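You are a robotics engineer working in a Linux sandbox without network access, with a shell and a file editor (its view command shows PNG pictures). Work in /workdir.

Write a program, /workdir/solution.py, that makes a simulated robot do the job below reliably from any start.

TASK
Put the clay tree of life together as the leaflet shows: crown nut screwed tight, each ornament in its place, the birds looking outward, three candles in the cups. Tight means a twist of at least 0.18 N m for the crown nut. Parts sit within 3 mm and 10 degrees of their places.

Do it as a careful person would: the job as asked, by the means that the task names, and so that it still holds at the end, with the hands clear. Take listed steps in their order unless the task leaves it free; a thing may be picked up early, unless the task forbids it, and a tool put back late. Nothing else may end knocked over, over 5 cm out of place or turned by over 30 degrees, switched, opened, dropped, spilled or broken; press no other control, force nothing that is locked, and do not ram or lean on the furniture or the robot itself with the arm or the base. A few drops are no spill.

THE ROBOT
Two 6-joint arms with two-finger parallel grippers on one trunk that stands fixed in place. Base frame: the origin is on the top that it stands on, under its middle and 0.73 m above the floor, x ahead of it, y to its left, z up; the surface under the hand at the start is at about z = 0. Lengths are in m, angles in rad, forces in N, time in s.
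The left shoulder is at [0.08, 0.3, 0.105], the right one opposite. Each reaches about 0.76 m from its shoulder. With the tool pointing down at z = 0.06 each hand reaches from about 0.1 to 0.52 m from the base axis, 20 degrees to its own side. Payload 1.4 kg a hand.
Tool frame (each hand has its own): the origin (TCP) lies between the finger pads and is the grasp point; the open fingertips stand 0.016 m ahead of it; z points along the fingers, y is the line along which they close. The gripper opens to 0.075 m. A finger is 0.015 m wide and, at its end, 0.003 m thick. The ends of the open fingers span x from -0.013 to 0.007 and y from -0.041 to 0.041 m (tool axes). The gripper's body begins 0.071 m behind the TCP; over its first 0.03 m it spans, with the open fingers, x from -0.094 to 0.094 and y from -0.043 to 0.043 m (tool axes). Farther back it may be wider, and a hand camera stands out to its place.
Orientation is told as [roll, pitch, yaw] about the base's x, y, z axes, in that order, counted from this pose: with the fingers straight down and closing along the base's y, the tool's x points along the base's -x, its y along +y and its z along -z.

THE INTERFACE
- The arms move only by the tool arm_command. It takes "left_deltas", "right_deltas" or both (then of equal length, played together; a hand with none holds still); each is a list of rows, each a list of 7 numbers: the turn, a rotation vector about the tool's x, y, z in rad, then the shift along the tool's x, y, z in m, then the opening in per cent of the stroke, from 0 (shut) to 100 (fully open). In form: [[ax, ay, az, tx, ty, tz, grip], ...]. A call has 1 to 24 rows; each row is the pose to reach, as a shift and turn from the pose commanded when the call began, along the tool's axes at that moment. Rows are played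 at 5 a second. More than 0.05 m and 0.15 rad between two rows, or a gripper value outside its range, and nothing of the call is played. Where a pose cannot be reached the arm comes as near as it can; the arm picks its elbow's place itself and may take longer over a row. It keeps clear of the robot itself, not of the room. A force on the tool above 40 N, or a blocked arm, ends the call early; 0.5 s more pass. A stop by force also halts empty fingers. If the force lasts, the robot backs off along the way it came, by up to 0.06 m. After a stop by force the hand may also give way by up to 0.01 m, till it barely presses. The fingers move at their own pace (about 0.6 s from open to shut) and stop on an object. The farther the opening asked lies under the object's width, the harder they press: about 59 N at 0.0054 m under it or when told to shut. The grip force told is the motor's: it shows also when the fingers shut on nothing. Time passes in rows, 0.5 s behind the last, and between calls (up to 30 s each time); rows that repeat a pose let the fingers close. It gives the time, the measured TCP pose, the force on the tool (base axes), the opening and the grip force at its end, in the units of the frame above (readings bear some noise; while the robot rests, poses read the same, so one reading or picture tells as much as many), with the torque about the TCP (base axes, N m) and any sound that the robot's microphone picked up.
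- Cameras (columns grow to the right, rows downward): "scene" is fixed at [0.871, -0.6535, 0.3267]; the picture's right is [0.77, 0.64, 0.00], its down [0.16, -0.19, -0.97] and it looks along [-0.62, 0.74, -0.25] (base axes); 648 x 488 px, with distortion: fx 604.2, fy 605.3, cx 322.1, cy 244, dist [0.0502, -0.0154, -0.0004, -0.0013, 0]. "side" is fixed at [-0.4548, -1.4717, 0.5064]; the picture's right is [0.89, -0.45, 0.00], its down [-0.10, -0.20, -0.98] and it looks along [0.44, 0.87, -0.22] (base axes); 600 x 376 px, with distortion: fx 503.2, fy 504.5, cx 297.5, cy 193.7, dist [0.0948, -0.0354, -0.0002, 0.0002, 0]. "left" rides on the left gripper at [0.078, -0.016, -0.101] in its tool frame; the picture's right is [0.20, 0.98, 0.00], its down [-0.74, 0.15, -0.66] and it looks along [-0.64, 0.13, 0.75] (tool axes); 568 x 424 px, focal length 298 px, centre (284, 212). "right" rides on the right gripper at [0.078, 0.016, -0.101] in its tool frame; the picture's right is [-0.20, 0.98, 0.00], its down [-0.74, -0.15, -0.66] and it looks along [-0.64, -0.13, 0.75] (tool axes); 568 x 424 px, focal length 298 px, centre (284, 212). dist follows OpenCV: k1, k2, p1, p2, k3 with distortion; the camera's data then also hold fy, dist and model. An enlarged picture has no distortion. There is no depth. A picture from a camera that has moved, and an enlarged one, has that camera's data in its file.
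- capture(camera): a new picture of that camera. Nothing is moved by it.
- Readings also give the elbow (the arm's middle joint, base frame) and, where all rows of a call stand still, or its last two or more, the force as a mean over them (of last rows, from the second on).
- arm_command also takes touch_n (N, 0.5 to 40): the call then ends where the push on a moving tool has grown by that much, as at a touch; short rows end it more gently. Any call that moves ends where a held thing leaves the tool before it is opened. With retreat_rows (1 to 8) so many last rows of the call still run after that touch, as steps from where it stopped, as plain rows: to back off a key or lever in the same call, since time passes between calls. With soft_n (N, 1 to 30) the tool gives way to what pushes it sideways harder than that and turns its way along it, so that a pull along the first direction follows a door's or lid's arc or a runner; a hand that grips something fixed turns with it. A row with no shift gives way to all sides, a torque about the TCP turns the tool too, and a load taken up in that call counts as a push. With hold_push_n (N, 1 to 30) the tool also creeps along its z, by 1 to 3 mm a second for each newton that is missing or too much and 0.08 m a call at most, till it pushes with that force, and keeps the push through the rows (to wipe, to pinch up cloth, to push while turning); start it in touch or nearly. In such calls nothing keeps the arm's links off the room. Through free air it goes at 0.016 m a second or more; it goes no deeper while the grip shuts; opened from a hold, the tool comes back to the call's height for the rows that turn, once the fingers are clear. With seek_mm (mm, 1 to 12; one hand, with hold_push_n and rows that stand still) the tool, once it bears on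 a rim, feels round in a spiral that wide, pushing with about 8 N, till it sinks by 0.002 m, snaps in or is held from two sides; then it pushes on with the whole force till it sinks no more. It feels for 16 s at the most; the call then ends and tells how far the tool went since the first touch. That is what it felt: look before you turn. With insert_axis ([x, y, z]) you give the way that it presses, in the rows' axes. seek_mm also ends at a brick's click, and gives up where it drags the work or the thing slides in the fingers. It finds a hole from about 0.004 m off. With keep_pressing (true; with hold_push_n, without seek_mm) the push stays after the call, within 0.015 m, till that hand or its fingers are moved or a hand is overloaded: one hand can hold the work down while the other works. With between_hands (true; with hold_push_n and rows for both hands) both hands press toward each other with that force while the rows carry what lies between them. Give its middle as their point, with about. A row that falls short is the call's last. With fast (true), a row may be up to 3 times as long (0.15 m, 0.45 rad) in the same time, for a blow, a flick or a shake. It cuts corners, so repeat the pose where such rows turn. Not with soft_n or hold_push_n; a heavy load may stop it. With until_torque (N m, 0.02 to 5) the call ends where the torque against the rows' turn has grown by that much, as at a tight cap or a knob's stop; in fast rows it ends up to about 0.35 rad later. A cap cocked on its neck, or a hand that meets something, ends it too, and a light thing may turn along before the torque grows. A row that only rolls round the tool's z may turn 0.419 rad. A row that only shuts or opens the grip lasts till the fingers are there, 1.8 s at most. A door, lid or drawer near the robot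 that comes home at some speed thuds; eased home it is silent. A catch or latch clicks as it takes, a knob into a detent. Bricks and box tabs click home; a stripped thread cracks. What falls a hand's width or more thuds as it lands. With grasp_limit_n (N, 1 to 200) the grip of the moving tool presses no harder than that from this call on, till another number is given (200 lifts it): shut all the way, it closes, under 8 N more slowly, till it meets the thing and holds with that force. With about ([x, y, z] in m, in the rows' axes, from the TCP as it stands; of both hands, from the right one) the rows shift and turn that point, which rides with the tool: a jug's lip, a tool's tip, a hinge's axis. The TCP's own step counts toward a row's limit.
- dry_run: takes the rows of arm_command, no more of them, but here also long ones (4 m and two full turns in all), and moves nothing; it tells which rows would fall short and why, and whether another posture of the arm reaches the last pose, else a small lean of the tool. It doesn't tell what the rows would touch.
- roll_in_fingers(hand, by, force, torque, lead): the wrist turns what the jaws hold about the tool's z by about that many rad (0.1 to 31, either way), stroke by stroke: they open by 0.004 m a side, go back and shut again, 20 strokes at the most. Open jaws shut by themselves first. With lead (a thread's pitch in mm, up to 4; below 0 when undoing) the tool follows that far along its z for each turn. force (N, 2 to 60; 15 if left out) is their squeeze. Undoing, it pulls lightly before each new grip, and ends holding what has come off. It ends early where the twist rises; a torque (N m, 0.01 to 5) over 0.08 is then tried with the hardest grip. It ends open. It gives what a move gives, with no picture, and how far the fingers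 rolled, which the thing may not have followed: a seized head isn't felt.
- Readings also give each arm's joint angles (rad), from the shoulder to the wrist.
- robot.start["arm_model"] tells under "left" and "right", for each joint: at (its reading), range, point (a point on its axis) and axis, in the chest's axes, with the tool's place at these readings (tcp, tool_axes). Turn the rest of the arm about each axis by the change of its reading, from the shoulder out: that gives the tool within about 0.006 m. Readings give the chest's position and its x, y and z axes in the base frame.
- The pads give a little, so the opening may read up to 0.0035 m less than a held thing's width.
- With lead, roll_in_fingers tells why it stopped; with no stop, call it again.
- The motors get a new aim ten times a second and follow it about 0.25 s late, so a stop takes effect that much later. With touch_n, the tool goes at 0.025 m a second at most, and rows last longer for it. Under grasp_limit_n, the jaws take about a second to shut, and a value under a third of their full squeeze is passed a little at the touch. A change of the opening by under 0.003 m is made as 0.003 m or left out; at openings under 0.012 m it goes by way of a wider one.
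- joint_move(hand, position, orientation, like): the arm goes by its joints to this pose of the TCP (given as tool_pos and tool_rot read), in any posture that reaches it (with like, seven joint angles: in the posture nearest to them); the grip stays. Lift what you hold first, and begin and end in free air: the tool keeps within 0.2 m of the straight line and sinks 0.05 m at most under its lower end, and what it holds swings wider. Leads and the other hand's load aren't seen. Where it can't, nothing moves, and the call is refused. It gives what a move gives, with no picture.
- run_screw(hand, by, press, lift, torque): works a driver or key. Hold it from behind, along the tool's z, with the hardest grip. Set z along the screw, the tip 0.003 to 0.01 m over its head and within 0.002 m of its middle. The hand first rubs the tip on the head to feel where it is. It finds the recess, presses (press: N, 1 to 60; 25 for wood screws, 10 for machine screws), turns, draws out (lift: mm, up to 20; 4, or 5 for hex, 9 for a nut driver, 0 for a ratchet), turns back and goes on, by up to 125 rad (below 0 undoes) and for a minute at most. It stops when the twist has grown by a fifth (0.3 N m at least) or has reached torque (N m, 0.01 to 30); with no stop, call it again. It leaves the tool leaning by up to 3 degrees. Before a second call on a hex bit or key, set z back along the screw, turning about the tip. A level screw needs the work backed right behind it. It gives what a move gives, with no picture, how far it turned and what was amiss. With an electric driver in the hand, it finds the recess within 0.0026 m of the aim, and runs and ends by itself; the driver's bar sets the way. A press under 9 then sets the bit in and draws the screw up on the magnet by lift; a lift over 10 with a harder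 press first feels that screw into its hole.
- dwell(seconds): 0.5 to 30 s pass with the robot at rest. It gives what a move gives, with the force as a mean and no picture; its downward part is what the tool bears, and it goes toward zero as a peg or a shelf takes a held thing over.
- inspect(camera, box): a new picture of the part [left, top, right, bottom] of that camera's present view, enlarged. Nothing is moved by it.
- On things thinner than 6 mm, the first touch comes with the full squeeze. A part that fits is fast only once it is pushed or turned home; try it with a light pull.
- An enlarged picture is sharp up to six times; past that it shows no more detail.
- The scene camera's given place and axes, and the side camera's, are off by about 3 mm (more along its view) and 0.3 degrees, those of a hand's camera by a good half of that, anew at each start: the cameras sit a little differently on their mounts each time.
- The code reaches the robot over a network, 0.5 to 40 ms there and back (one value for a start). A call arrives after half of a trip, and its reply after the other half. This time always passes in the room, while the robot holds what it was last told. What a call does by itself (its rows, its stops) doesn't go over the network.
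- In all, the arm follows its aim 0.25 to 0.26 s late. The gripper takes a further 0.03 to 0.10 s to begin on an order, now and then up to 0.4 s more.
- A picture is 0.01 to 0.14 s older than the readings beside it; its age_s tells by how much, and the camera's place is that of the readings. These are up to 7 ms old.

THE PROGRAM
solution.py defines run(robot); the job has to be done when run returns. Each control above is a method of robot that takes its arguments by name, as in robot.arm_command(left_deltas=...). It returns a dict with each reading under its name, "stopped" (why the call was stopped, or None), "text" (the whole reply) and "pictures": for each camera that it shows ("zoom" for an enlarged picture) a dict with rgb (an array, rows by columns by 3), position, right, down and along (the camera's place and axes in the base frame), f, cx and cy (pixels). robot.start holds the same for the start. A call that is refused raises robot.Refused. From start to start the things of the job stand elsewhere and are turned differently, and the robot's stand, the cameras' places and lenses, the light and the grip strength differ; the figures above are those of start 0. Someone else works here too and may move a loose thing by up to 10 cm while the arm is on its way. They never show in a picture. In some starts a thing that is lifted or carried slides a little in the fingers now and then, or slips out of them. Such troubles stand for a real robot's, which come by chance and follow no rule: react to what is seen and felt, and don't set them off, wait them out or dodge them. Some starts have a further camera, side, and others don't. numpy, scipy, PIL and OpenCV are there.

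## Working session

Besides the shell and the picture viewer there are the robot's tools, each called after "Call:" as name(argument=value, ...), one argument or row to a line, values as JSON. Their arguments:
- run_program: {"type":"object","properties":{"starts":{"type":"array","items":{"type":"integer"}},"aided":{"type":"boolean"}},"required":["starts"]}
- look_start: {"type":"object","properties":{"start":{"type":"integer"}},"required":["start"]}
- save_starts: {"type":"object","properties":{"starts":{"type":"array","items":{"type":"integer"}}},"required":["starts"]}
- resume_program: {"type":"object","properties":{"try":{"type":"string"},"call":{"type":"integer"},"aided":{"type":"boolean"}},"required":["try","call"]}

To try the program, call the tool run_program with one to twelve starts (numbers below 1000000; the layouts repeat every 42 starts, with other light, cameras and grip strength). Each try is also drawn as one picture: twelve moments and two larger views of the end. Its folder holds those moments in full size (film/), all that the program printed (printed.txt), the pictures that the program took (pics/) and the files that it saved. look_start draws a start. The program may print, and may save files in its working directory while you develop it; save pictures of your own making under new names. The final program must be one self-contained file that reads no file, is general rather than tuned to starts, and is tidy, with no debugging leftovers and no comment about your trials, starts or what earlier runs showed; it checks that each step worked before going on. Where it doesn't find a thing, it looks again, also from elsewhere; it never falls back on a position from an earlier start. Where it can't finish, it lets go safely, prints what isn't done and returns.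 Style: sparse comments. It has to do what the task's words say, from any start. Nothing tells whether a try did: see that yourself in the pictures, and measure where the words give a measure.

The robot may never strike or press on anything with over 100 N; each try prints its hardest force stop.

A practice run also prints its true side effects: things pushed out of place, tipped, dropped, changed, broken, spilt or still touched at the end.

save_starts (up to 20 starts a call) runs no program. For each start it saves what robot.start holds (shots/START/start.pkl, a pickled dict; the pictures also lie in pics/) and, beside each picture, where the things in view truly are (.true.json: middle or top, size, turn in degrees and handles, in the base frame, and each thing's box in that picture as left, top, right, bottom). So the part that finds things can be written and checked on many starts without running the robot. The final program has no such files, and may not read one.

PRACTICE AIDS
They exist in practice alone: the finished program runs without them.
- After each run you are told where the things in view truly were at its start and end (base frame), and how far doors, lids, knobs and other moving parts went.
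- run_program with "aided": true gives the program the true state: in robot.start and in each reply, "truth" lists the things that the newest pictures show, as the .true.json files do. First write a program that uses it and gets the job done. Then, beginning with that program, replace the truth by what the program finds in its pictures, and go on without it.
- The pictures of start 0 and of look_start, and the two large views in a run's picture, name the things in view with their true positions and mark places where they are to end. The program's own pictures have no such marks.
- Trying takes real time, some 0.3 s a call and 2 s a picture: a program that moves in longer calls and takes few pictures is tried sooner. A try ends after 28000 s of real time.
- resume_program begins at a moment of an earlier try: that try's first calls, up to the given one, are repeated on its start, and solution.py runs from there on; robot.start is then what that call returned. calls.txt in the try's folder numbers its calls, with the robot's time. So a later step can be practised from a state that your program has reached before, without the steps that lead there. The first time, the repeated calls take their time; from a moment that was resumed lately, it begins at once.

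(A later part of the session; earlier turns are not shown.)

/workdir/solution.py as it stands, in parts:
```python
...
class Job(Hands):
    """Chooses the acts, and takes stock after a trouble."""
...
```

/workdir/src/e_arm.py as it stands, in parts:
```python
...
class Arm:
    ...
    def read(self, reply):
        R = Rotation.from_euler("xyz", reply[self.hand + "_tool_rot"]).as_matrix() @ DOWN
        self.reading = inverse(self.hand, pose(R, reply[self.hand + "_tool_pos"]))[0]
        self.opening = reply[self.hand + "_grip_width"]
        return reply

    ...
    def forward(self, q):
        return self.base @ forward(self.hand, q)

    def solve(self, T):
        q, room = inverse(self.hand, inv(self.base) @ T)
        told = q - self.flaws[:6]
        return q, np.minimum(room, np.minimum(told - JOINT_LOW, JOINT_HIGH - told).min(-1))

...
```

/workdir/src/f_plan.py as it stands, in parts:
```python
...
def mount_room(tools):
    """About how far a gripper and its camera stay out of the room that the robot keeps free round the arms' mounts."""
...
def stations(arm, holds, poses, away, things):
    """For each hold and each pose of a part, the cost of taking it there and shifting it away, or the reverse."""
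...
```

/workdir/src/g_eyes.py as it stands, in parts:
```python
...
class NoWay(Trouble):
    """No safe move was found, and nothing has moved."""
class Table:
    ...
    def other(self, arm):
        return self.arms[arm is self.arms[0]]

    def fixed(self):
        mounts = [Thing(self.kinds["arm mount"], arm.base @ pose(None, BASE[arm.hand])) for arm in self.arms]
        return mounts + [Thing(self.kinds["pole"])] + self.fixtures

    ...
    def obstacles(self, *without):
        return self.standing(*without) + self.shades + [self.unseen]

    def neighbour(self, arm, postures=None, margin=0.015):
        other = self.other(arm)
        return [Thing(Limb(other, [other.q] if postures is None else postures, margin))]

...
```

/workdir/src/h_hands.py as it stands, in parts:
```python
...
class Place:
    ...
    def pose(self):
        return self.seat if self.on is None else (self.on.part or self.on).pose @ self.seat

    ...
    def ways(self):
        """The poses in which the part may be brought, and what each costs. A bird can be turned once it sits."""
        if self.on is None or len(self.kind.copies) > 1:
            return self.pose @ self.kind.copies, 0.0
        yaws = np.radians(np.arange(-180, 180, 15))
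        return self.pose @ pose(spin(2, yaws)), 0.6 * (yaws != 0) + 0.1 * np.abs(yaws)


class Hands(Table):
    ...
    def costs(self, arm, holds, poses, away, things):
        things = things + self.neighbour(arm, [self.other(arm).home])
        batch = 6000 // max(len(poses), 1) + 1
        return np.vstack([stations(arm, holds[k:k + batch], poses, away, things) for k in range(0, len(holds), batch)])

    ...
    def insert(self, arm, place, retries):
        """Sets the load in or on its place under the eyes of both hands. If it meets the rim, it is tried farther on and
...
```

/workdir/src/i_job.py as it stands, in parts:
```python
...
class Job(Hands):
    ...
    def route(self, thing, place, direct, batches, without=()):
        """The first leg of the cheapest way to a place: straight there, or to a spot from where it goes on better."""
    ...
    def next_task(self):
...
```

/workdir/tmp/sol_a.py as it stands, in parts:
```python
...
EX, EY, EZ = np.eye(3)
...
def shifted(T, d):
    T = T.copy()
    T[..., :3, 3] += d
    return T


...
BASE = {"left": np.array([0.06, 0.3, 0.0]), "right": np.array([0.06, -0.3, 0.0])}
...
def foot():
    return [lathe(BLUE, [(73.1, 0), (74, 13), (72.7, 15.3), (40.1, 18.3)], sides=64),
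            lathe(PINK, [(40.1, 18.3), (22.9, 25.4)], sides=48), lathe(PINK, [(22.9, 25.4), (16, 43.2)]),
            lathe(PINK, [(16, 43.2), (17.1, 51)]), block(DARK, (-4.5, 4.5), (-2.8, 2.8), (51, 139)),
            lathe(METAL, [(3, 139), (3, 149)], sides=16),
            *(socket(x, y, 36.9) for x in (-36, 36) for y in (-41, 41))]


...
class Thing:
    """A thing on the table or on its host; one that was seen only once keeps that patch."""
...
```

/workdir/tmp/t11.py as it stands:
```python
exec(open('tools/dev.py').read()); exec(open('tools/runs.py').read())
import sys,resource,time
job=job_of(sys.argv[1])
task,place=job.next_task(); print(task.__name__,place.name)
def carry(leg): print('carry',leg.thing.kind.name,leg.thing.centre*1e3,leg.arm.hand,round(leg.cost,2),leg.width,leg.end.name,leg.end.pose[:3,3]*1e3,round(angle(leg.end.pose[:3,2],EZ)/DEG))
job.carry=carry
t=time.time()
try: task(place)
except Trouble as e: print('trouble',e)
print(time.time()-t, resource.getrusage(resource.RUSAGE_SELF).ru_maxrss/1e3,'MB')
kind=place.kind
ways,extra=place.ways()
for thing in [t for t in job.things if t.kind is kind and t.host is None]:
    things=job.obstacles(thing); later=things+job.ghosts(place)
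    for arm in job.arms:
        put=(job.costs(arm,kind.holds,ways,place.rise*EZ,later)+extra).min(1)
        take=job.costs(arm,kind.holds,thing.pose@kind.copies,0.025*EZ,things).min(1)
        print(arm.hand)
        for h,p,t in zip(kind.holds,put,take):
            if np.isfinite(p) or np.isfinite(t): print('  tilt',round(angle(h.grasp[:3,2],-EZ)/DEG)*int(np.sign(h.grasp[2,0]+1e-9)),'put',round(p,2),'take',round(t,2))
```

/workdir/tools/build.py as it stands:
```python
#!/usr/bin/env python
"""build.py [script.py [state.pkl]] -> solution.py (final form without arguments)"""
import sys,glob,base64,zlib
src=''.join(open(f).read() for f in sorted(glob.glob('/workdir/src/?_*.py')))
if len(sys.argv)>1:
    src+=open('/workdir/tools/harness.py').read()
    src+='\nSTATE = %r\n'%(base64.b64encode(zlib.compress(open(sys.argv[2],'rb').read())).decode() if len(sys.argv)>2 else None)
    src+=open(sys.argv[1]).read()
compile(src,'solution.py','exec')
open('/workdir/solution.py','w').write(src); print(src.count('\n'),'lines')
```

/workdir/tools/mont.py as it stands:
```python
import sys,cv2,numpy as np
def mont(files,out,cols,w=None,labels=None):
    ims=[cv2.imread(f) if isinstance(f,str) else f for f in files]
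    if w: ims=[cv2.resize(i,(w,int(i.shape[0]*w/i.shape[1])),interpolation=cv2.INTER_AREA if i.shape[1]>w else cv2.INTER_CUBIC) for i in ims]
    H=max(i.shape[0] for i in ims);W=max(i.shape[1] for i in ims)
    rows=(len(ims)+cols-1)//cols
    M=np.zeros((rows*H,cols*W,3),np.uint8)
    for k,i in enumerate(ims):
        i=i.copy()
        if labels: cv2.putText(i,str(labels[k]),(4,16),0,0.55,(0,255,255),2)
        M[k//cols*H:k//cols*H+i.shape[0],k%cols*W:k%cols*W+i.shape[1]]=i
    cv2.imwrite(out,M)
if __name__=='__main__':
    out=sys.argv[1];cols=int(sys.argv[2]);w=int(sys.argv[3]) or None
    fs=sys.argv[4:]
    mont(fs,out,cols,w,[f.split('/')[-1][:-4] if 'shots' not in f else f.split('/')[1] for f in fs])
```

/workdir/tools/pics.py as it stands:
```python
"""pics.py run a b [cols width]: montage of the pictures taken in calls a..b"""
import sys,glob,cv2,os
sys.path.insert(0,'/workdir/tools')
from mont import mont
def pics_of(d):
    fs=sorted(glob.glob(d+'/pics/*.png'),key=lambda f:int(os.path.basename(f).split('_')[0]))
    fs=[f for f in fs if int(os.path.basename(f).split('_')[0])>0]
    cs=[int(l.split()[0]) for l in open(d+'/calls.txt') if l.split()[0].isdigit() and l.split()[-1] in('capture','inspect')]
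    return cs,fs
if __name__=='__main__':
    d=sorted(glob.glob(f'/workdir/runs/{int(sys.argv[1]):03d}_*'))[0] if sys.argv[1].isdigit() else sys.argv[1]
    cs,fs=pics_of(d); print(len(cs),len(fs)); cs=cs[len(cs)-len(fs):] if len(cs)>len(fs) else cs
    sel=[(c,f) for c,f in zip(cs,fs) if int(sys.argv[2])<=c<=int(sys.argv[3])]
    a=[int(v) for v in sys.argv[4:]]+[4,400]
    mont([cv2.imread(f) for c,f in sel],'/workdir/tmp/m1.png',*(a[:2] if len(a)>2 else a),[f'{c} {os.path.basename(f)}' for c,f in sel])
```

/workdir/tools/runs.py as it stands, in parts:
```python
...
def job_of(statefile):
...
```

View /workdir/runs/037_start65/film.png

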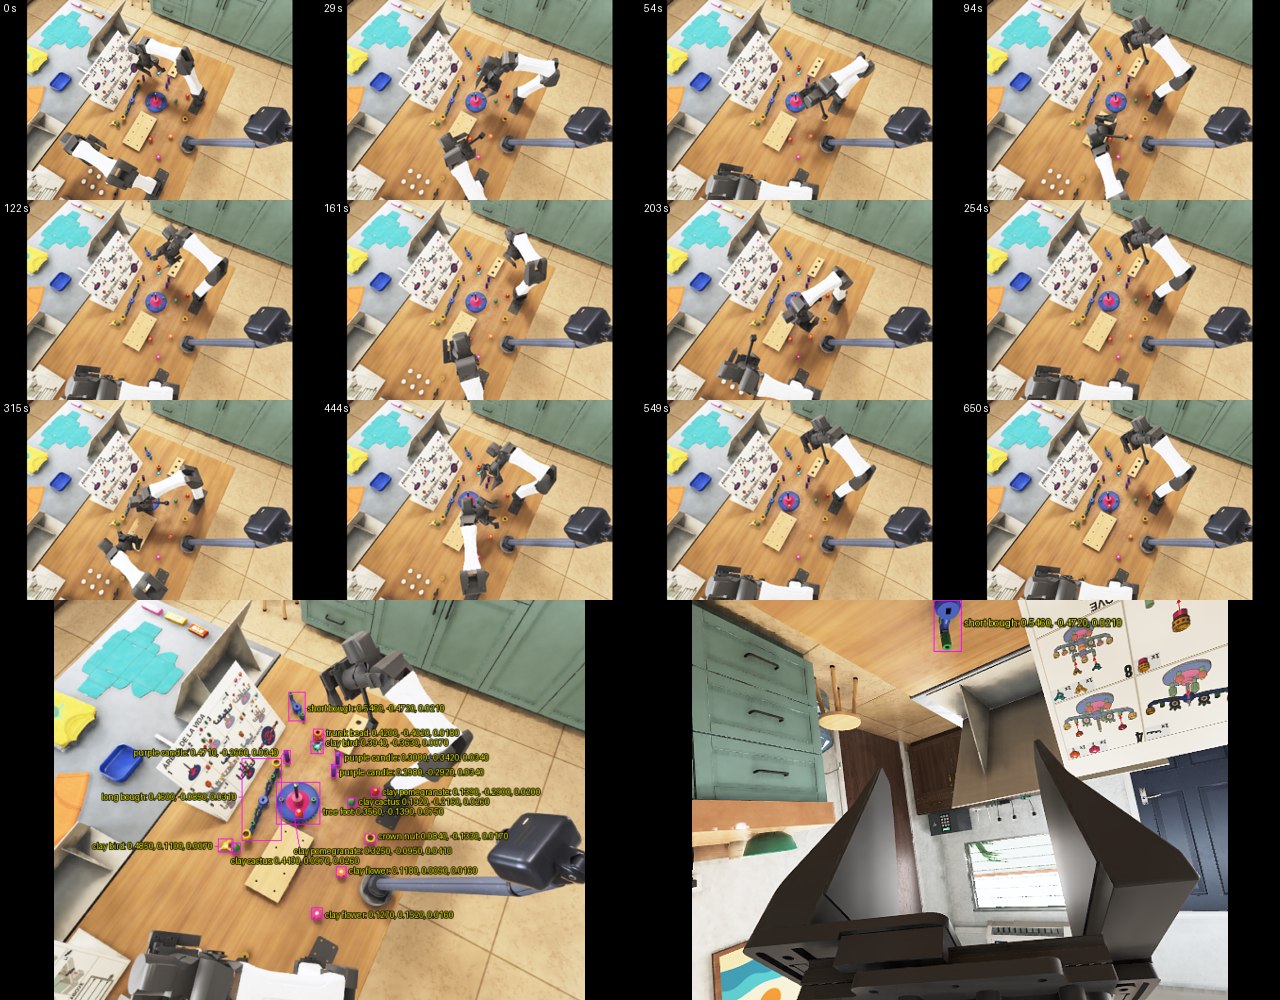

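```bash
cd /workdir && cat > tmp/t26.py <<'E'
exec(open('tools/dev.py').read()); exec(open('tools/runs.py').read())
job=job_of(sys.argv[1])
task,place=job.next_task(); kind=place.kind; ways,extra=place.ways()
thing=[t for t in job.things if t.kind is kind and t.host is None][0]; print(thing.centre*1e3,[a.base[:3,3]*1e3 for a in job.arms])
holds=kind.holds; allt=job.obstacles(thing); poses=thing.pose@kind.copies
for arm in job.arms:
    nb=job.neighbour(arm,[job.other(arm).home])
    def best(things): 
        c=stations(arm,holds,poses,0.025*EZ,things); return np.isfinite(c).sum(),round(c.min(),1)
    print(arm.hand,'all',best(allt+nb),'no neighbour',best(allt),'none',best([]),'fixed only',best(job.fixed()),'mounts',best(job.fixed()[:2]),'nb only',best(nb))
    for t in allt:
        r=best([u for u in allt if u is not t]+nb)
        if r[0]: print('  without',t.kind.name,t.pose[:3,3]*1e3,r)
E
python tmp/t26.py runs/037_start65/state_0218_fill_front_right_pomegranate.pkl;  sed -n '/^SCREW/,/^FILL teal/p' runs/037_start70/log.txt | grep "thread left\|stroke\|^SCREW" | cut -c1-40 | tr '\n' ' ';  sed -n '/^SCREW/,/^FILL teal/p' runs/037_start70/log.txt | grep "follow_crown" | cut -c1-100 | head -24; grep "  stand" runs/037_start70/log.txt
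```

```text
[ 121.32 -291.51   22.03] [array([ 6.26,  1.38, -6.72]), array([ 0.2 , -0.34,  0.53])]
left all (np.int64(0), np.float64(inf)) no neighbour (np.int64(0), np.float64(inf)) none (np.int64(24), np.float64(11.3)) fixed only (np.int64(0), np.float64(inf)) mounts (np.int64(0), np.float64(inf)) nb only (np.int64(8), np.float64(11.3))
  without arm mount [  60.29 -300.32    1.01] (np.int64(8), np.float64(11.9))
right all (np.int64(0), np.float64(inf)) no neighbour (np.int64(0), np.float64(inf)) none (np.int64(86), np.float64(6.4)) fixed only (np.int64(0), np.float64(inf)) mounts (np.int64(0), np.float64(inf)) nb only (np.int64(86), np.float64(6.4))
  without arm mount [  60.29 -300.32    1.01] (np.int64(84), np.float64(6.6))
SCREW crown nut [call 564 t 743 real 938     stroke left w 30.0 tilt 40 by -125     thread left 5.8 [call 575 t 763 real     thread left 5.53 [call 582 t 776 rea     thread left 5.17 [call 589 t 790 rea     thread left 4.77 [call 596 t 805 rea     thread left 4.51 [call 603 t 819 rea     thread left 4.1 [call 610 t 833 real     thread left 3.8 [call 617 t 847 real     thread left 3.55 [call 624 t 861 rea     thread left 3.1 [call 631 t 875 real     thread left 2.83 [call 637 t 888 rea     thread left 2.48 [call 644 t 902 rea     thread left 2.08 [call 650 t 915 rea     thread left 1.71 [call 657 t 928 rea     thread left 1.45 [call 664 t 942 rea     thread left 1.0 [call 671 t 956 real     thread left 0.76 [call 702 t 987 rea     thread left 0.0 [call 732 t 1018 rea     thread left 0.0 [call 762 t 1048 rea     thread left 0.0 [call 792 t 1079 rea        follow_crown short bough 2 0.6 deg [-0.  -0.4 -0.1] mm [3.3 1.1 1.7] d304 c575
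       follow_crown short bough 2 0.66 deg [ 0.  -0.4 -6.3] mm [-0.6  7.   1. ] d308 c582
       follow_crown short bough 2 0.66 deg [ 0.  -0.5 -1.3] mm [0.8 2.  1.8] d312 c589
       follow_crown short bough 2 0.68 deg [ 0.  -0.3 -6.8] mm [-1.2  7.5  1. ] d316 c596
       follow_crown short bough 2 0.68 deg [-0.  -0.3 -3.5] mm [1.  4.6 1.7] d320 c603
       follow_crown short bough 2 0.68 deg [ 0.1 -0.3 -0.5] mm [-0.2  1.   1.2] d324 c610
       follow_crown short bough 2 0.68 deg [ 0.  -0.3 -3.3] mm [0.7 3.8 1.2] d328 c617
       follow_crown short bough 2 0.68 deg [ 0.  -0.3 -1.7] mm [-0.3  2.5  1.4] d332 c624
       follow_crown short bough 2 0.66 deg [-0.  -0.3 -0. ] mm [-0.2  0.1  1.3] d336 c631
       follow_crown short bough 2 0.69 deg [ 0.  -0.3 -0.9] mm [0.3 0.6 1.4] d340 c637
       follow_crown short bough 2 0.68 deg [ 0.  -0.3 -0.7] mm [-0.3  1.3  1.7] d344 c644
       follow_crown short bough 2 0.68 deg [ 0.  -0.4 -2. ] mm [-0.5  2.7  1.9] d348 c650
       follow_crown short bough 2 0.69 deg [-0.  -0.4 -2. ] mm [0.5 2.5 1.8] d352 c657
       follow_crown short bough 2 0.69 deg [-0.1 -0.4 -0.4] mm [0.4 0.1 1.4] d356 c664
       follow_crown short bough 2 0.65 deg [ 0.1 -0.3 -1.5] mm [0.4 2.4 2. ] d360 c671
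       follow_crown short bough 1 0.7 deg [-0.1 -0.  -0.1] mm [ 0. -0.  2.] d364 c674
       follow_crown short bough 1 0.6 deg [ 0.  -0.2  0.2] mm [1.9 1.5 0.6] d365 c676
       follow_crown short bough 1 0.57 deg [ 0.4 -0.2  0.4] mm [ 0.8 -0.1 -0.6] d366 c679
       follow_crown short bough 1 0.6 deg [ 0.2 -0.1 -0.1] mm [-0.9 -0.4 -0.2] d367 c681
       follow_crown short bough 1 0.65 deg [-0.1  0.1 -0.3] mm [-0.6 -0.1 -0.3] d368 c683
       follow_crown short bough 1 0.6 deg [-0.1  0.2 -0. ] mm [ 0.2  0.1 -0.3] d369 c685
       follow_crown short bough 1 0.61 deg [ 0.1  0.3 -0.1] mm [-0.4 -0.3 -0.1] d370 c687
       follow_crown short bough 1 0.71 deg [ 0.2  0.3 -0. ] mm [0.4 0.1 0. ] d371 c689
       follow_crown short bough 1 0.68 deg [ 0.3 -0.2  0.6] mm [-0.4 -0.3  0. ] d372 c691
  stand [412.6  68.1   0. ] -10 -> [312.  12.  -0.] -105
```

```bash
cd /workdir && python - <<'E'
import sys; sys.path.insert(0,'tools'); from ed import sub
sub('f','''    cost += 150 * np.maximum(0.012 - mount_room(tools), 0)
    cost += sum(2 * np.exp(-10 * ((Q[0] - q) ** 2).sum(-1)) for q in arm.mishaps)
    ok, sight = clear > 0.0005, np.linspace(0.35, 1, 6)[:, None] * arm.lens[:3, 3]
''','''    ok, sight = clear > 0.0005, np.linspace(0.35, 1, 6)[:, None] * arm.lens[:3, 3]
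    cost[ok] += 150 * np.maximum(0.012 - mount_room(forward(arm.hand, Q[0][ok] - arm.flaws[:6])), 0)
    cost[ok] += sum(2 * np.exp(-10 * ((Q[0][ok] - q) ** 2).sum(-1)) for q in arm.mishaps)
''')
sub('g','''        self.glances, self.lost_at, self.yard = [], self.foot.centre, None
''','''        self.glances, self.lost_at, self.yard, self.leeway = [], self.foot.centre, None, 0.0
''')
sub('g','''        mounts = [Thing(self.kinds["arm mount"], arm.base @ pose(None, BASE[arm.hand])) for arm in self.arms]
''','''        """What cannot be moved. The robot keeps clear of its mounts by itself, so they may be given some leeway."""
        mounts = [Thing(self.kinds["arm mount"], arm.base @ pose(None, BASE[arm.hand] - self.leeway * EX)) for arm in self.arms]
''')
sub('i','''        raise NoWay(f"the {place.kind.name} cannot be reached")
''','''        self.leeway = min(self.leeway + 0.01, 0.03)
        raise NoWay(f"the {place.kind.name} cannot be reached")
''')
sub('i','''            for arm in self.arms:
                arm.mishaps = arm.mishaps if self.failures else []
''','''            if not self.failures:
                self.leeway, self.arms[0].mishaps, self.arms[1].mishaps = 0.0, [], []
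''')
E
python tools/build.py tmp/empty.py; cat > tmp/t27.py <<'E'
exec(open('tools/dev.py').read()); exec(open('tools/runs.py').read())
job=job_of(sys.argv[1])
task,place=job.next_task(); kind=place.kind
thing=[t for t in job.things if t.kind is kind and t.host is None][0]
for dx in (0,0.018):
  thing.pose=shifted(thing.pose,dx*EX)
  for job.leeway in (0,.01,.02,.03):
    out=[]
    for arm in job.arms:
        c=job.costs(arm,kind.holds,thing.pose@kind.copies,0.025*EZ,job.obstacles(thing)); g,k=np.unravel_index(c.argmin(),c.shape)
        T=thing.pose@kind.copies[k]@kind.holds[g].grasp; q=arm.solve(T)[0]
        out+=[arm.hand,np.isfinite(c).sum(),round(c.min(),1),(T[:3,2]).round(2),round(float(mount_room(forward(arm.hand,(q-arm.flaws[:6])[None]))[0]),3)]
    leg=job.route(thing,place,True,4); print(dx,job.leeway,*out,'| leg',leg.arm.hand,round(leg.cost,1),leg.end.name)
print([a.flaws[:6] for a in job.arms])
E
python tmp/t27.py runs/037_start65/state_0218_fill_front_right_pomegranate.pkl; grep "pomegranate" runs/037_start65/log.txt | grep rec2 | cut -c1-70 | head -8;  for f in runs/036_start62/state_0258* runs/036_start158/state_0181* runs/036_start158/state_0461*; do python tmp/t11.py $f | sed -n 2p; done
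```

```text
2631 lines
0 0 left 0 inf [-0.86  0.06 -0.5 ] 0.012 right 0 inf [-0.86  0.06 -0.5 ] -0.007 | leg left inf front right pomegranate
0 0.01 left 0 inf [-0.86  0.06 -0.5 ] 0.012 right 5 6.6 [-0.42  0.28 -0.87] -0.022 | leg right 8.0 front right pomegranate
0 0.02 left 0 inf [-0.86  0.06 -0.5 ] 0.012 right 13 5.1 [-0.42  0.48 -0.77] -0.016 | leg right 6.7 front right pomegranate
0 0.03 left 0 inf [-0.86  0.06 -0.5 ] 0.012 right 20 5.1 [-0.42  0.48 -0.77] -0.016 | leg right 6.7 front right pomegranate
0.018 0 left 0 inf [-0.86  0.06 -0.5 ] 0.024 right 9 2.6 [-0.42  0.48 -0.77] 0.001 | leg right 4.2 front right pomegranate
0.018 0.01 left 0 inf [-0.86  0.06 -0.5 ] 0.024 right 16 2.3 [-0.42  0.48 -0.77] 0.001 | leg right 3.9 front right pomegranate
0.018 0.02 left 1 11.0 [-0.43 -0.64 -0.64] -0.039 right 28 2.3 [-0.42  0.48 -0.77] 0.001 | leg right 3.9 front right pomegranate
0.018 0.03 left 8 9.5 [-0.25 -0.72 -0.64] -0.043 right 75 2.3 [-0.42  0.48 -0.77] 0.001 | leg right 3.9 front right pomegranate
[array([-0.01,  0.01, -0.01,  0.04, -0.02, -0.06]), array([ 0.  , -0.  ,  0.01,  0.04, -0.05, -0.09])]
      39 rec2 pomegranate 0.93 [ 121.3 -291.5   20.7] tilt 0 low -1.3
      42 rec2 pomegranate 0.93 [211.   81.4  20.5] tilt 0 low -1.5
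      100 rec2 pomegranate 0.92 [ 124.  -291.    20.2] tilt 0 low -1.8
      103 rec2 pomegranate 0.95 [ 123.5 -293.5   18.5] tilt 0 low -3.6
      106 rec2 pomegranate 0.93 [ 123.8 -290.9   20.1] tilt 0 low -1.9
      109 rec2 pomegranate 0.94 [ 125.2 -291.2   19.5] tilt 0 low -2.5
      112 rec2 pomegranate 0.95 [ 122.5 -292.7   19.8] tilt 0 low -2.3
      115 rec2 pomegranate 0.93 [ 124.9 -290.9   19.3] tilt 0 low -2.7
carry cactus [114.53 391.58  27.1 ] left 3.86 0.0245 back right cactus [291.31 -39.03  21.6 ] 0
carry candle [ 167.19 -181.31   34.  ] left 2.51 0.018000000000000002 free spot [ 159.19 -190.83    0.  ] 0
carry orange flower [ 65.17 165.59  17.7 ] right 6.57 0.029500000000000002 orange flower [ 330.16 -176.91   69.  ] 0
```

```bash
cd /workdir && python tools/build.py tmp/empty.py runs/037_start65/state_0218_fill_front_right_pomegranate.pkl && cat tools/build.py && cat >> solution.py <<'E'
_fill = Job.fill
def fill(job, place):
    if place.name == 'back left cactus': job.reviewed = True; return
    _fill(job, place)
Job.fill = fill
E
```

```text
2631 lines
#!/usr/bin/env python
"""build.py [script.py [state.pkl]] -> solution.py (final form without arguments)"""
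import sys,glob,base64,zlib
src=''.join(open(f).read() for f in sorted(glob.glob('/workdir/src/?_*.py')))
if len(sys.argv)>1:
    src+=open('/workdir/tools/harness.py').read()
    src+='\nSTATE = %r\n'%(base64.b64encode(zlib.compress(open(sys.argv[2],'rb').read())).decode() if len(sys.argv)>2 else None)
    src+=open(sys.argv[1]).read()
compile(src,'solution.py','exec')
open('/workdir/solution.py','w').write(src); print(src.count('\n'),'lines')
```

Call:
resume_program(
  try="037_start65",
  call=218,
)

```text
start 65: the program ran to its end; ended at 402 s after 56 calls; force stops 0; side effects: none; picture: runs/038_start65/film.png
truly, at the start (base frame, m): tree foot middle [0.311, -0.156, 0.075], turned -81.0 degrees; long bough middle [0.46, -0.085, 0.031], turned 100.0 degrees; trunk bead middle [0.42, -0.402, 0.018], turned 90.0 degrees; short bough middle [0.546, -0.472, 0.021], turned 145.0 degrees; clay cactus middle [0.192, -0.216, 0.026], turned -74.0 degrees; clay pomegranate middle [0.219, 0.084, 0.02], turned 0.0 degrees; clay flower middle [0.118, 0.009, 0.016], turned 118.0 degrees; clay bird middle [0.394, -0.363, 0.007], turned 47.0 degrees; clay bird middle [0.485, 0.11, 0.007], turned -39.0 degrees; clay flower middle [0.127, 0.152, 0.016], turned -156.0 degrees; clay cactus middle [0.449, 0.097, 0.026], turned -79.0 degrees; clay pomegranate middle [0.139, -0.29, 0.02], turned -103.0 degrees; purple candle middle [0.298, -0.292, 0.034], turned -3.0 degrees; purple candle middle [0.471, -0.266, 0.034], turned -53.0 degrees; purple candle middle [0.308, -0.342, 0.034], turned 152.0 degrees; crown nut middle [0.084, -0.133, 0.017], turned 15.0 degrees
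truly, at the end (base frame, m): tree foot middle [0.359, -0.14, 0.075], turned -102.0 degrees; long bough middle [0.46, -0.085, 0.031], turned 100.0 degrees; trunk bead middle [0.42, -0.402, 0.018], turned 90.0 degrees; short bough middle [0.546, -0.472, 0.021], turned 145.0 degrees; clay cactus middle [0.192, -0.216, 0.026], turned -74.0 degrees; clay pomegranate middle [0.326, -0.097, 0.041], turned 38.0 degrees; clay flower middle [0.118, 0.009, 0.016], turned 118.0 degrees; clay bird middle [0.394, -0.363, 0.007], turned 47.0 degrees; clay bird middle [0.485, 0.11, 0.007], turned -39.0 degrees; clay flower middle [0.127, 0.152, 0.016], turned -156.0 degrees; clay cactus middle [0.449, 0.097, 0.026], turned -79.0 degrees; clay pomegranate middle [0.311, -0.167, 0.041], turned 82.0 degrees; purple candle middle [0.298, -0.292, 0.034], turned -3.0 degrees; purple candle middle [0.471, -0.266, 0.034], turned -53.0 degrees; purple candle middle [0.308, -0.342, 0.034], turned 152.0 degrees; crown nut middle [0.084, -0.133, 0.017], turned 15.0 degrees
front right pomegranate: the pomegranate cannot be reached
Not done: back left cactus, back right cactus, long bough, pink flower, orange flower, bead, short bough, crown nut, teal bird, yellow bird, top candle, left candle, right candle, tightening the crown nut
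[call 274 t 402 real 296] pics 25
```

```bash
cd /workdir && python tools/build.py && wc -l solution.py src/*.py && ls runs | tail -5
```

```text
2509 lines
  2509 solution.py
   184 src/a_geom.py
   163 src/b_shapes.py
   387 src/c_vision.py
   240 src/d_world.py
   206 src/e_arm.py
   134 src/f_plan.py
   381 src/g_eyes.py
   444 src/h_hands.py
   370 src/i_job.py
  5018 total
037_start78
037_start79
037_start81
037_start86
038_start65
```

```bash
cd /workdir && cat src/a_geom.py src/b_shapes.py
```

```text
import copy
import itertools
from collections import Counter, namedtuple
from contextlib import contextmanager, suppress

import cv2
import numpy as np
from numpy.linalg import inv
from scipy.linalg import block_diag
from scipy.ndimage import distance_transform_edt
from scipy.optimize import least_squares
from scipy.sparse.csgraph import dijkstra
from scipy.spatial import ConvexHull
from scipy.spatial.distance import cdist
from scipy.spatial.transform import Rotation

MM = 1e-3
DEG = np.pi / 180
EX, EY, EZ = np.eye(3)
CORNERS = np.array(list(itertools.product((-1, 1), repeat=3)))
DOWN = np.diag([-1.0, 1.0, -1.0])
HANDS = ("left", "right")


# ---------------------------------------------------------------- geometry

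def unit(v):
    v = np.asarray(v, float)
    return v / np.maximum(np.linalg.norm(v, axis=-1, keepdims=True), 1e-12)


def norm(v):
    return float(np.linalg.norm(v))


def wrap(a):
    return (a + np.pi) % (2 * np.pi) - np.pi


def turn(v):
    return cv2.Rodrigues(np.asarray(v, float))[0]


def turn_of(R):
    return Rotation.from_matrix(R).as_rotvec()


def spin(axis, a):
    """Rotation matrices about a coordinate axis; a may be an array."""
    a = np.asarray(a, float)
    R = np.zeros(a.shape + (3, 3))
    i, j = (axis + 1) % 3, (axis + 2) % 3
    R[..., axis, axis] = 1
    R[..., i, i] = R[..., j, j] = np.cos(a)
    R[..., j, i] = np.sin(a)
    R[..., i, j] = -np.sin(a)
    return R


def pose(R=None, p=None):
    R = np.eye(3) if R is None else np.asarray(R)
    T = np.zeros(R.shape[:-2] + (4, 4))
    T[..., :3, :3] = R
    T[..., 3, 3] = 1
    if p is not None:
        T[..., :3, 3] = p
    return T


def apply(T, X):
    return np.asarray(X) @ np.swapaxes(T[..., :3, :3], -1, -2) + (T[..., None, :3, 3] if T.ndim > 2 else T[:3, 3])


def shifted(T, d):
    T = T.copy()
    T[..., :3, 3] += d
    return T


def nudged(T, x, about=None):
    """T turned by x[:3] about a point (its own origin if none), then shifted by x[3:]."""
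    c = T[:3, 3] if about is None else about
    R = turn(x[:3])
    return pose(R, c - R @ c + x[3:]) @ T


def gap(A, B):
    """The nudge that takes A to B."""
    return np.r_[turn_of(B[:3, :3] @ A[:3, :3].T), B[:3, 3] - A[:3, 3]]


def swing(a, b):
    """The least rotation that takes direction a to direction b."""
    axis = np.cross(a, b)
    if norm(axis) < 1e-9:
        axis = np.cross(a, EX if abs(a[0]) < 0.9 else EY)
    return turn(unit(axis) * np.arccos(np.clip(unit(a) @ unit(b), -1, 1)))


def angle(a, b):
    return float(np.arccos(np.clip(unit(a) @ unit(b), -1, 1)))


def heading(T):
    return np.arctan2(T[..., 1, 0], T[..., 0, 0])


def swivelled(T, a, about=None):
    """T turned about an upright axis."""
    return nudged(T, np.r_[0, 0, a, 0, 0, 0], about)


def levelled(T, middle):
    """The upright pose on the table that has T's heading and its middle over the same spot."""
    return pose(spin(2, heading(T)), apply(T, middle) * [1, 1, 0])


# ---------------------------------------------------------------- arm kinematics
# Joints are counted alike for both arms: yaw, shoulder, elbow, wrist pitch, wrist side tilt, roll.

SIDE = {"left": 1.0, "right": -1.0}
BASE = {"left": np.array([0.06, 0.3, 0.0]), "right": np.array([0.06, -0.3, 0.0])}
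SHOULDER = np.array([0.02, 0.0, 0.105])
UPPER_ARM, FOREARM, WRIST_DROP = 0.264, np.array([0.245, 0.0, 0.06]), 0.074
WRIST_TO_TCP = np.array([0.044, 0.0, 0.1663])
JOINT_LOW = np.array([-2.58, -1.536, 0.035, -1.536, -1.536, -2.059])
JOINT_HIGH = np.array([2.58, 2.059, 3.054, 1.536, 1.536, 2.059])


def joints_from_reading(hand, read):
    s = SIDE[hand]
    return np.array([-s * read[0], read[1], read[3], read[4], s * (read[5] - np.pi / 2), s * read[6]])


def joints_to_reading(hand, q):
    s = SIDE[hand]
    return [float(v) for v in (-s * q[0], q[1], 0.0, q[2], q[3], s * q[4] + np.pi / 2, s * q[5])]


def chain(hand, q):
    """Tool pose, a point on each joint's axis, and the axes; q may hold many postures."""
    q = np.asarray(q, float)
    yaw = spin(2, q[..., 0])
    shoulder = BASE[hand] + yaw @ SHOULDER
    elbow = shoulder + yaw @ spin(1, q[..., 1]) @ (UPPER_ARM * EZ)
    knuckle = elbow + yaw @ spin(1, q[..., 1] + q[..., 2] - np.pi / 2) @ FOREARM
    pitch = yaw @ spin(1, q[..., 1] + q[..., 2] + q[..., 3] - np.pi)
    wrist = knuckle - WRIST_DROP * pitch[..., 2]
    side = pitch @ spin(0, q[..., 4])
    R = side @ spin(2, q[..., 5]) @ DOWN
    points = np.stack([BASE[hand] + 0 * wrist, shoulder, elbow, knuckle, wrist, wrist], -2)
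    axes = np.stack([yaw[..., 2], yaw[..., 1], yaw[..., 1], yaw[..., 1], pitch[..., 0], side[..., 2]], -2)
    return pose(R, wrist + R @ WRIST_TO_TCP), points, axes


def forward(hand, q):
    return chain(hand, q)[0]


def jacobian(hand, q):
    T, points, axes = chain(hand, q)
    return np.vstack([axes.T, np.cross(axes, T[:3, 3] - points).T])


def inverse(hand, T):
    """Joints for tool poses, and how far (rad) they stay inside the joints' ranges; below 0 is out of reach."""
    R = T[..., :3, :3]
    w = T[..., :3, 3] - R @ WRIST_TO_TCP - BASE[hand]
    yaw = np.arctan2(w[..., 1], w[..., 0])
    M = spin(2, -yaw) @ R @ DOWN
    side = np.arcsin(np.clip(-M[..., 1, 2], -1, 1))
    pitch = np.arctan2(M[..., 0, 2], M[..., 2, 2])
    roll = np.arctan2(M[..., 1, 0], M[..., 1, 1])
    r = np.hypot(w[..., 0], w[..., 1]) + WRIST_DROP * np.sin(pitch) - SHOULDER[0]
    z = w[..., 2] + WRIST_DROP * np.cos(pitch) - SHOULDER[2]
    fore = norm(FOREARM)
    c = (r * r + z * z - UPPER_ARM ** 2 - fore ** 2) / (2 * UPPER_ARM * fore)
    bend = np.arccos(np.clip(c, -1, 1))
    shoulder = np.arctan2(r, z) - np.arctan2(fore * np.sin(bend), UPPER_ARM + fore * np.cos(bend))
    elbow = bend + np.arctan2(FOREARM[2], FOREARM[0])
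    q = np.stack([yaw, shoulder, elbow, wrap(pitch + np.pi - shoulder - elbow), side, roll], -1)
    room = np.minimum(q - JOINT_LOW, JOINT_HIGH - q).min(-1)
    room = np.minimum(room, np.where(c < 1, bend - 0.35, -c))
    return q, np.minimum(room, 5 * (np.hypot(w[..., 0], w[..., 1]) - 0.07))


# ---------------------------------------------------------------- shapes
# A shape is a list of convex pieces of one colour each. Sizes are in mm; z runs up from a part's lowest point.

BLUE, PINK, GREEN, RED, ORANGE, YELLOW, TEAL, PURPLE, WOOD, GREY, DARK, METAL = range(12)


class Piece:
    def __init__(self, colour, points):
        hull = ConvexHull(np.asarray(points, float) * MM)
        self.colour = colour
        self.points = hull.points[hull.vertices]
        self.planes = np.unique(hull.equations.round(7), axis=0)


def lathe(colour, profile, x=0.0, y=0.0, sides=32):
    a = np.arange(sides) * 2 * np.pi / sides
    return Piece(colour, [(x + r * np.cos(t), y + r * np.sin(t), z) for r, z in profile for t in a])


def slab(colour, outline, y0, y1):
    return Piece(colour, [(x, y, z) for x, z in outline for y in (y0, y1)])


def block(colour, xs, ys, zs):
    return Piece(colour, list(itertools.product(xs, ys, zs)))


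def rod(colour, a, b, r, end=None, sides=16):
    """A round bar between two points of the xz plane, of radius r, or from r to end."""
    a, b = np.array([a[0], 0, a[1]], float), np.array([b[0], 0, b[1]], float)
    t = np.arange(sides)[:, None] * 2 * np.pi / sides
    ring = np.cos(t) * EY + np.sin(t) * np.cross(EY, unit(b - a))
    return Piece(colour, np.vstack([a + r * ring, b + (r if end is None else end) * ring]))


def bevelled(colour, outline, half, bevel):
    outline = np.array(outline, float)
    inner = outline - bevel * unit(outline - outline.mean(0))
    layers = ((outline, half - bevel), (0.7 * outline + 0.3 * inner, half - 0.3 * bevel), (inner, half))
    return Piece(colour, [(x, s * y, z) for ring, y in layers for x, z in ring for s in (-1, 1)])


def lobes(colour, count, profile, width):
    """Ribs round the z axis; the profile gives their crests."""
    top = max(r for r, _ in profile)
    t = np.radians([-80, -50, -25, 0, 25, 50, 80])
    lobe = [((top - width + width * np.cos(a)) * r / top, width * np.sin(a) * r / top, z) for r, z in profile for a in t]
    lobe = np.array(lobe + [(0, 0, profile[0][1]), (0, 0, profile[-1][1])])
    return [Piece(colour, lobe @ spin(2, 2 * np.pi * k / count).T) for k in range(count)]


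def disc(x, z, r, sides=12):
    return [(x + r * np.cos(a), z + r * np.sin(a)) for a in np.arange(sides) * 2 * np.pi / sides]


def leaf(x, z, slope, length, width):
    along, across = np.array([np.cos(slope), np.sin(slope)]), np.array([-np.sin(slope), np.cos(slope)])
    rim = ((-1, 0), (-0.25, 0.95), (0.15, 0.95), (1, 0), (0.15, -0.95), (-0.25, -0.95))
    return [(x, z) + along * length * s + across * width * t for s, t in rim]


def pin():
    return lathe(METAL, [(1.7, 0), (2.4, 0.9), (2.4, 15)], sides=16)


def socket(x, y, top):
    return lathe(GREEN, [(7.35, top - 19.5), (7.35, top)], x, y)


def foot():
    return [lathe(BLUE, [(73.1, 0), (74, 13), (72.7, 15.3), (40.1, 18.3)], sides=64),
            lathe(PINK, [(40.1, 18.3), (22.9, 25.4)], sides=48), lathe(PINK, [(22.9, 25.4), (16, 43.2)]),
            lathe(PINK, [(16, 43.2), (17.1, 51)]), block(DARK, (-4.5, 4.5), (-2.8, 2.8), (51, 139)),
            lathe(METAL, [(3, 139), (3, 149)], sides=16),
            *(socket(x, y, 36.9) for x in (-36, 36) for y in (-41, 41))]


def bough(path, leaves, extras):
    half = [rod(BLUE, a, b, 6.8) for a, b in zip(path, path[1:])] + extras
    half += [slab(GREEN, leaf(x, z, -26 * DEG, 10.8, 4.8), s * 5.5, s * 7.8) for x, z in leaves for s in (-1, 1)]
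    hub = [lathe(BLUE, [(14.8, 0), (17.85, 5), (17.85, 21.1), (14.8, 26)]), block(METAL, (-5.4, 5.4), (-3.6, 3.6), (25, 26.05))]
    return hub + half + [Piece(p.colour, p.points * [-1, 1, 1] / MM) for p in half]


def long_bough():
    crest = [slab(GREEN, leaf(48 + 23.8 * np.sin(a), 31 + 23.8 * np.cos(a), np.pi / 2 - a, 7.9, 4.7), -1.8, 1.8)
             for a in np.radians([-35, 0, 35])]
    extras = [bevelled(BLUE, disc(48, 31, 18.1), 3.2, 2.5), slab(RED, disc(48, 31, 4.3), -4.2, 4.2), socket(90, 0, 33.8),
              lathe(YELLOW, [(7.5, 32.5), (15, 36.8)], 135), lathe(YELLOW, [(15.05, 36.8), (15.05, 53.3), (14.1, 54)], 135), *crest]
    path = [(10, 14.8), (45.5, 7.6), (116, 7.6), (131, 15.3), (135, 22), (135, 32.5)]
    return bough(path, [(42.2, 8.7), (66.1, 8), (115, 8)], extras)


def short_bough():
    return bough([(10, 14), (36.5, 8.8), (49.6, 10.5), (52, 16), (52, 22)], [(34.2, 9.6)], [socket(52, 0, 41.5)])


def pomegranate():
    return [pin(), lathe(RED, [(4.8, 15.3), (12.25, 18.7), (14, 21.6), (14, 31.65), (11.9, 35.1), (4, 40)]),
            lathe(YELLOW, [(3.9, 40), (5.6, 44.05)], sides=12)]


def cactus():
    return [pin(), *lobes(GREEN, 12, [(8.4, 15.2), (12.5, 19.3), (12.5, 43.5), (10.55, 47.25), (4.1, 51)], 2.5),
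            lathe(PINK, [(3.45, 51), (5.05, 54.2)], sides=10)]


def flower(colour):
    return [pin(), lathe(colour, [(7, 15.3), (7, 21)]),
            *lobes(colour, 8, [(13.1, 21), (15.3, 22.5), (15.3, 30.9), (14.2, 32)], 4.35),
            lathe(GREY, [(5.9, 32), (5.1, 34.1), (2.5, 35.4)], sides=16)]


def bird(colour):
    body = [(-8, 19.8), (7.3, 19), (11.8, 21.5), (14.25, 26.5), (15, 29.5), (11.6, 35.6), (4.2, 37.1), (-9.8, 34.9), (-11.9, 31.8)]
    wing = [(-9.3, 31.1), (1.8, 33.1), (5.7, 30.7), (7.1, 28.6), (6.4, 25.9), (2.4, 23), (-0.9, 23.3)]
    return [pin(), lathe(colour, [(7, 15), (7, 20)]), bevelled(colour, body, 7, 3),
            bevelled(colour, [(-9.8, 26.4), (-7.2, 34.1), (-19.25, 45.9), (-24.55, 39)], 4.2, 1),
            lathe(colour, [(5.5, 34.7), (6.95, 36.6), (6.95, 43.15), (5.5, 45.4), (1.5, 47.4)], 10, sides=20),
            rod(ORANGE, (16, 41), (24.1, 41), 2.85, 0.3, sides=10), slab(GREY, wing, -7.2, 7.2)]


def candle():
    return [lathe(PURPLE, [(8.5, 0), (9, 0.5), (9, 61.8), (2.8, 68)])]


def bead():
    return [lathe(ORANGE, [(14, 0), (17.5, 8), (17.5, 28), (14, 36)])]


def nut():
    return [lathe(PINK, [(12, 0), (12, 12.5)]), lathe(YELLOW, [(11, 12.5), (15, 16.8)]),
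            lathe(YELLOW, [(15.05, 16.8), (15.05, 33.3), (14.1, 34)])]


def finger(side):
    """A little oversize, in the tool's frame, with the inner face at y = 0."""
    cuts = [(17.5, -7, 7.5, 3.7), (-16, -32, 9.5, 8), (-32, -47, 11, 13.5), (-50, -90, 13.5, 24), (-62, -96, 15, 30)]
    return [Piece(DARK, [(x, side * y, z) for z, x0, x1, thick in pair for x in (x0, x1) for y in (0, thick)])
            for pair in zip(cuts, cuts[1:])]


def palm():
    return [block(DARK, (-97, 5), (-52, 52), (-85, -61))]


def leaflet():
    return [slab(GREY, [(0, 0), (205, 0), (152, 260), (148, 260)], -211, 211)]


def rack(x, y):
    return [block(WOOD, (-x, x), (-y, y), (0, 20))]


def arm_mount():
    plate = [(-100, 0), (100, 0), (100, 22), (45, 70), (-45, 70), (-100, 22)]
    return [Piece(DARK, [(x, y, z) for x in (-37, 37) for y, z in plate]), lathe(DARK, [(45, 0), (45, 70), (55, 80), (55, 145)], sides=12)]


def pole():
    return [lathe(DARK, [(57, 0), (57, 105)], sides=12), lathe(DARK, [(32, 105), (32, 600)], sides=12)]
```

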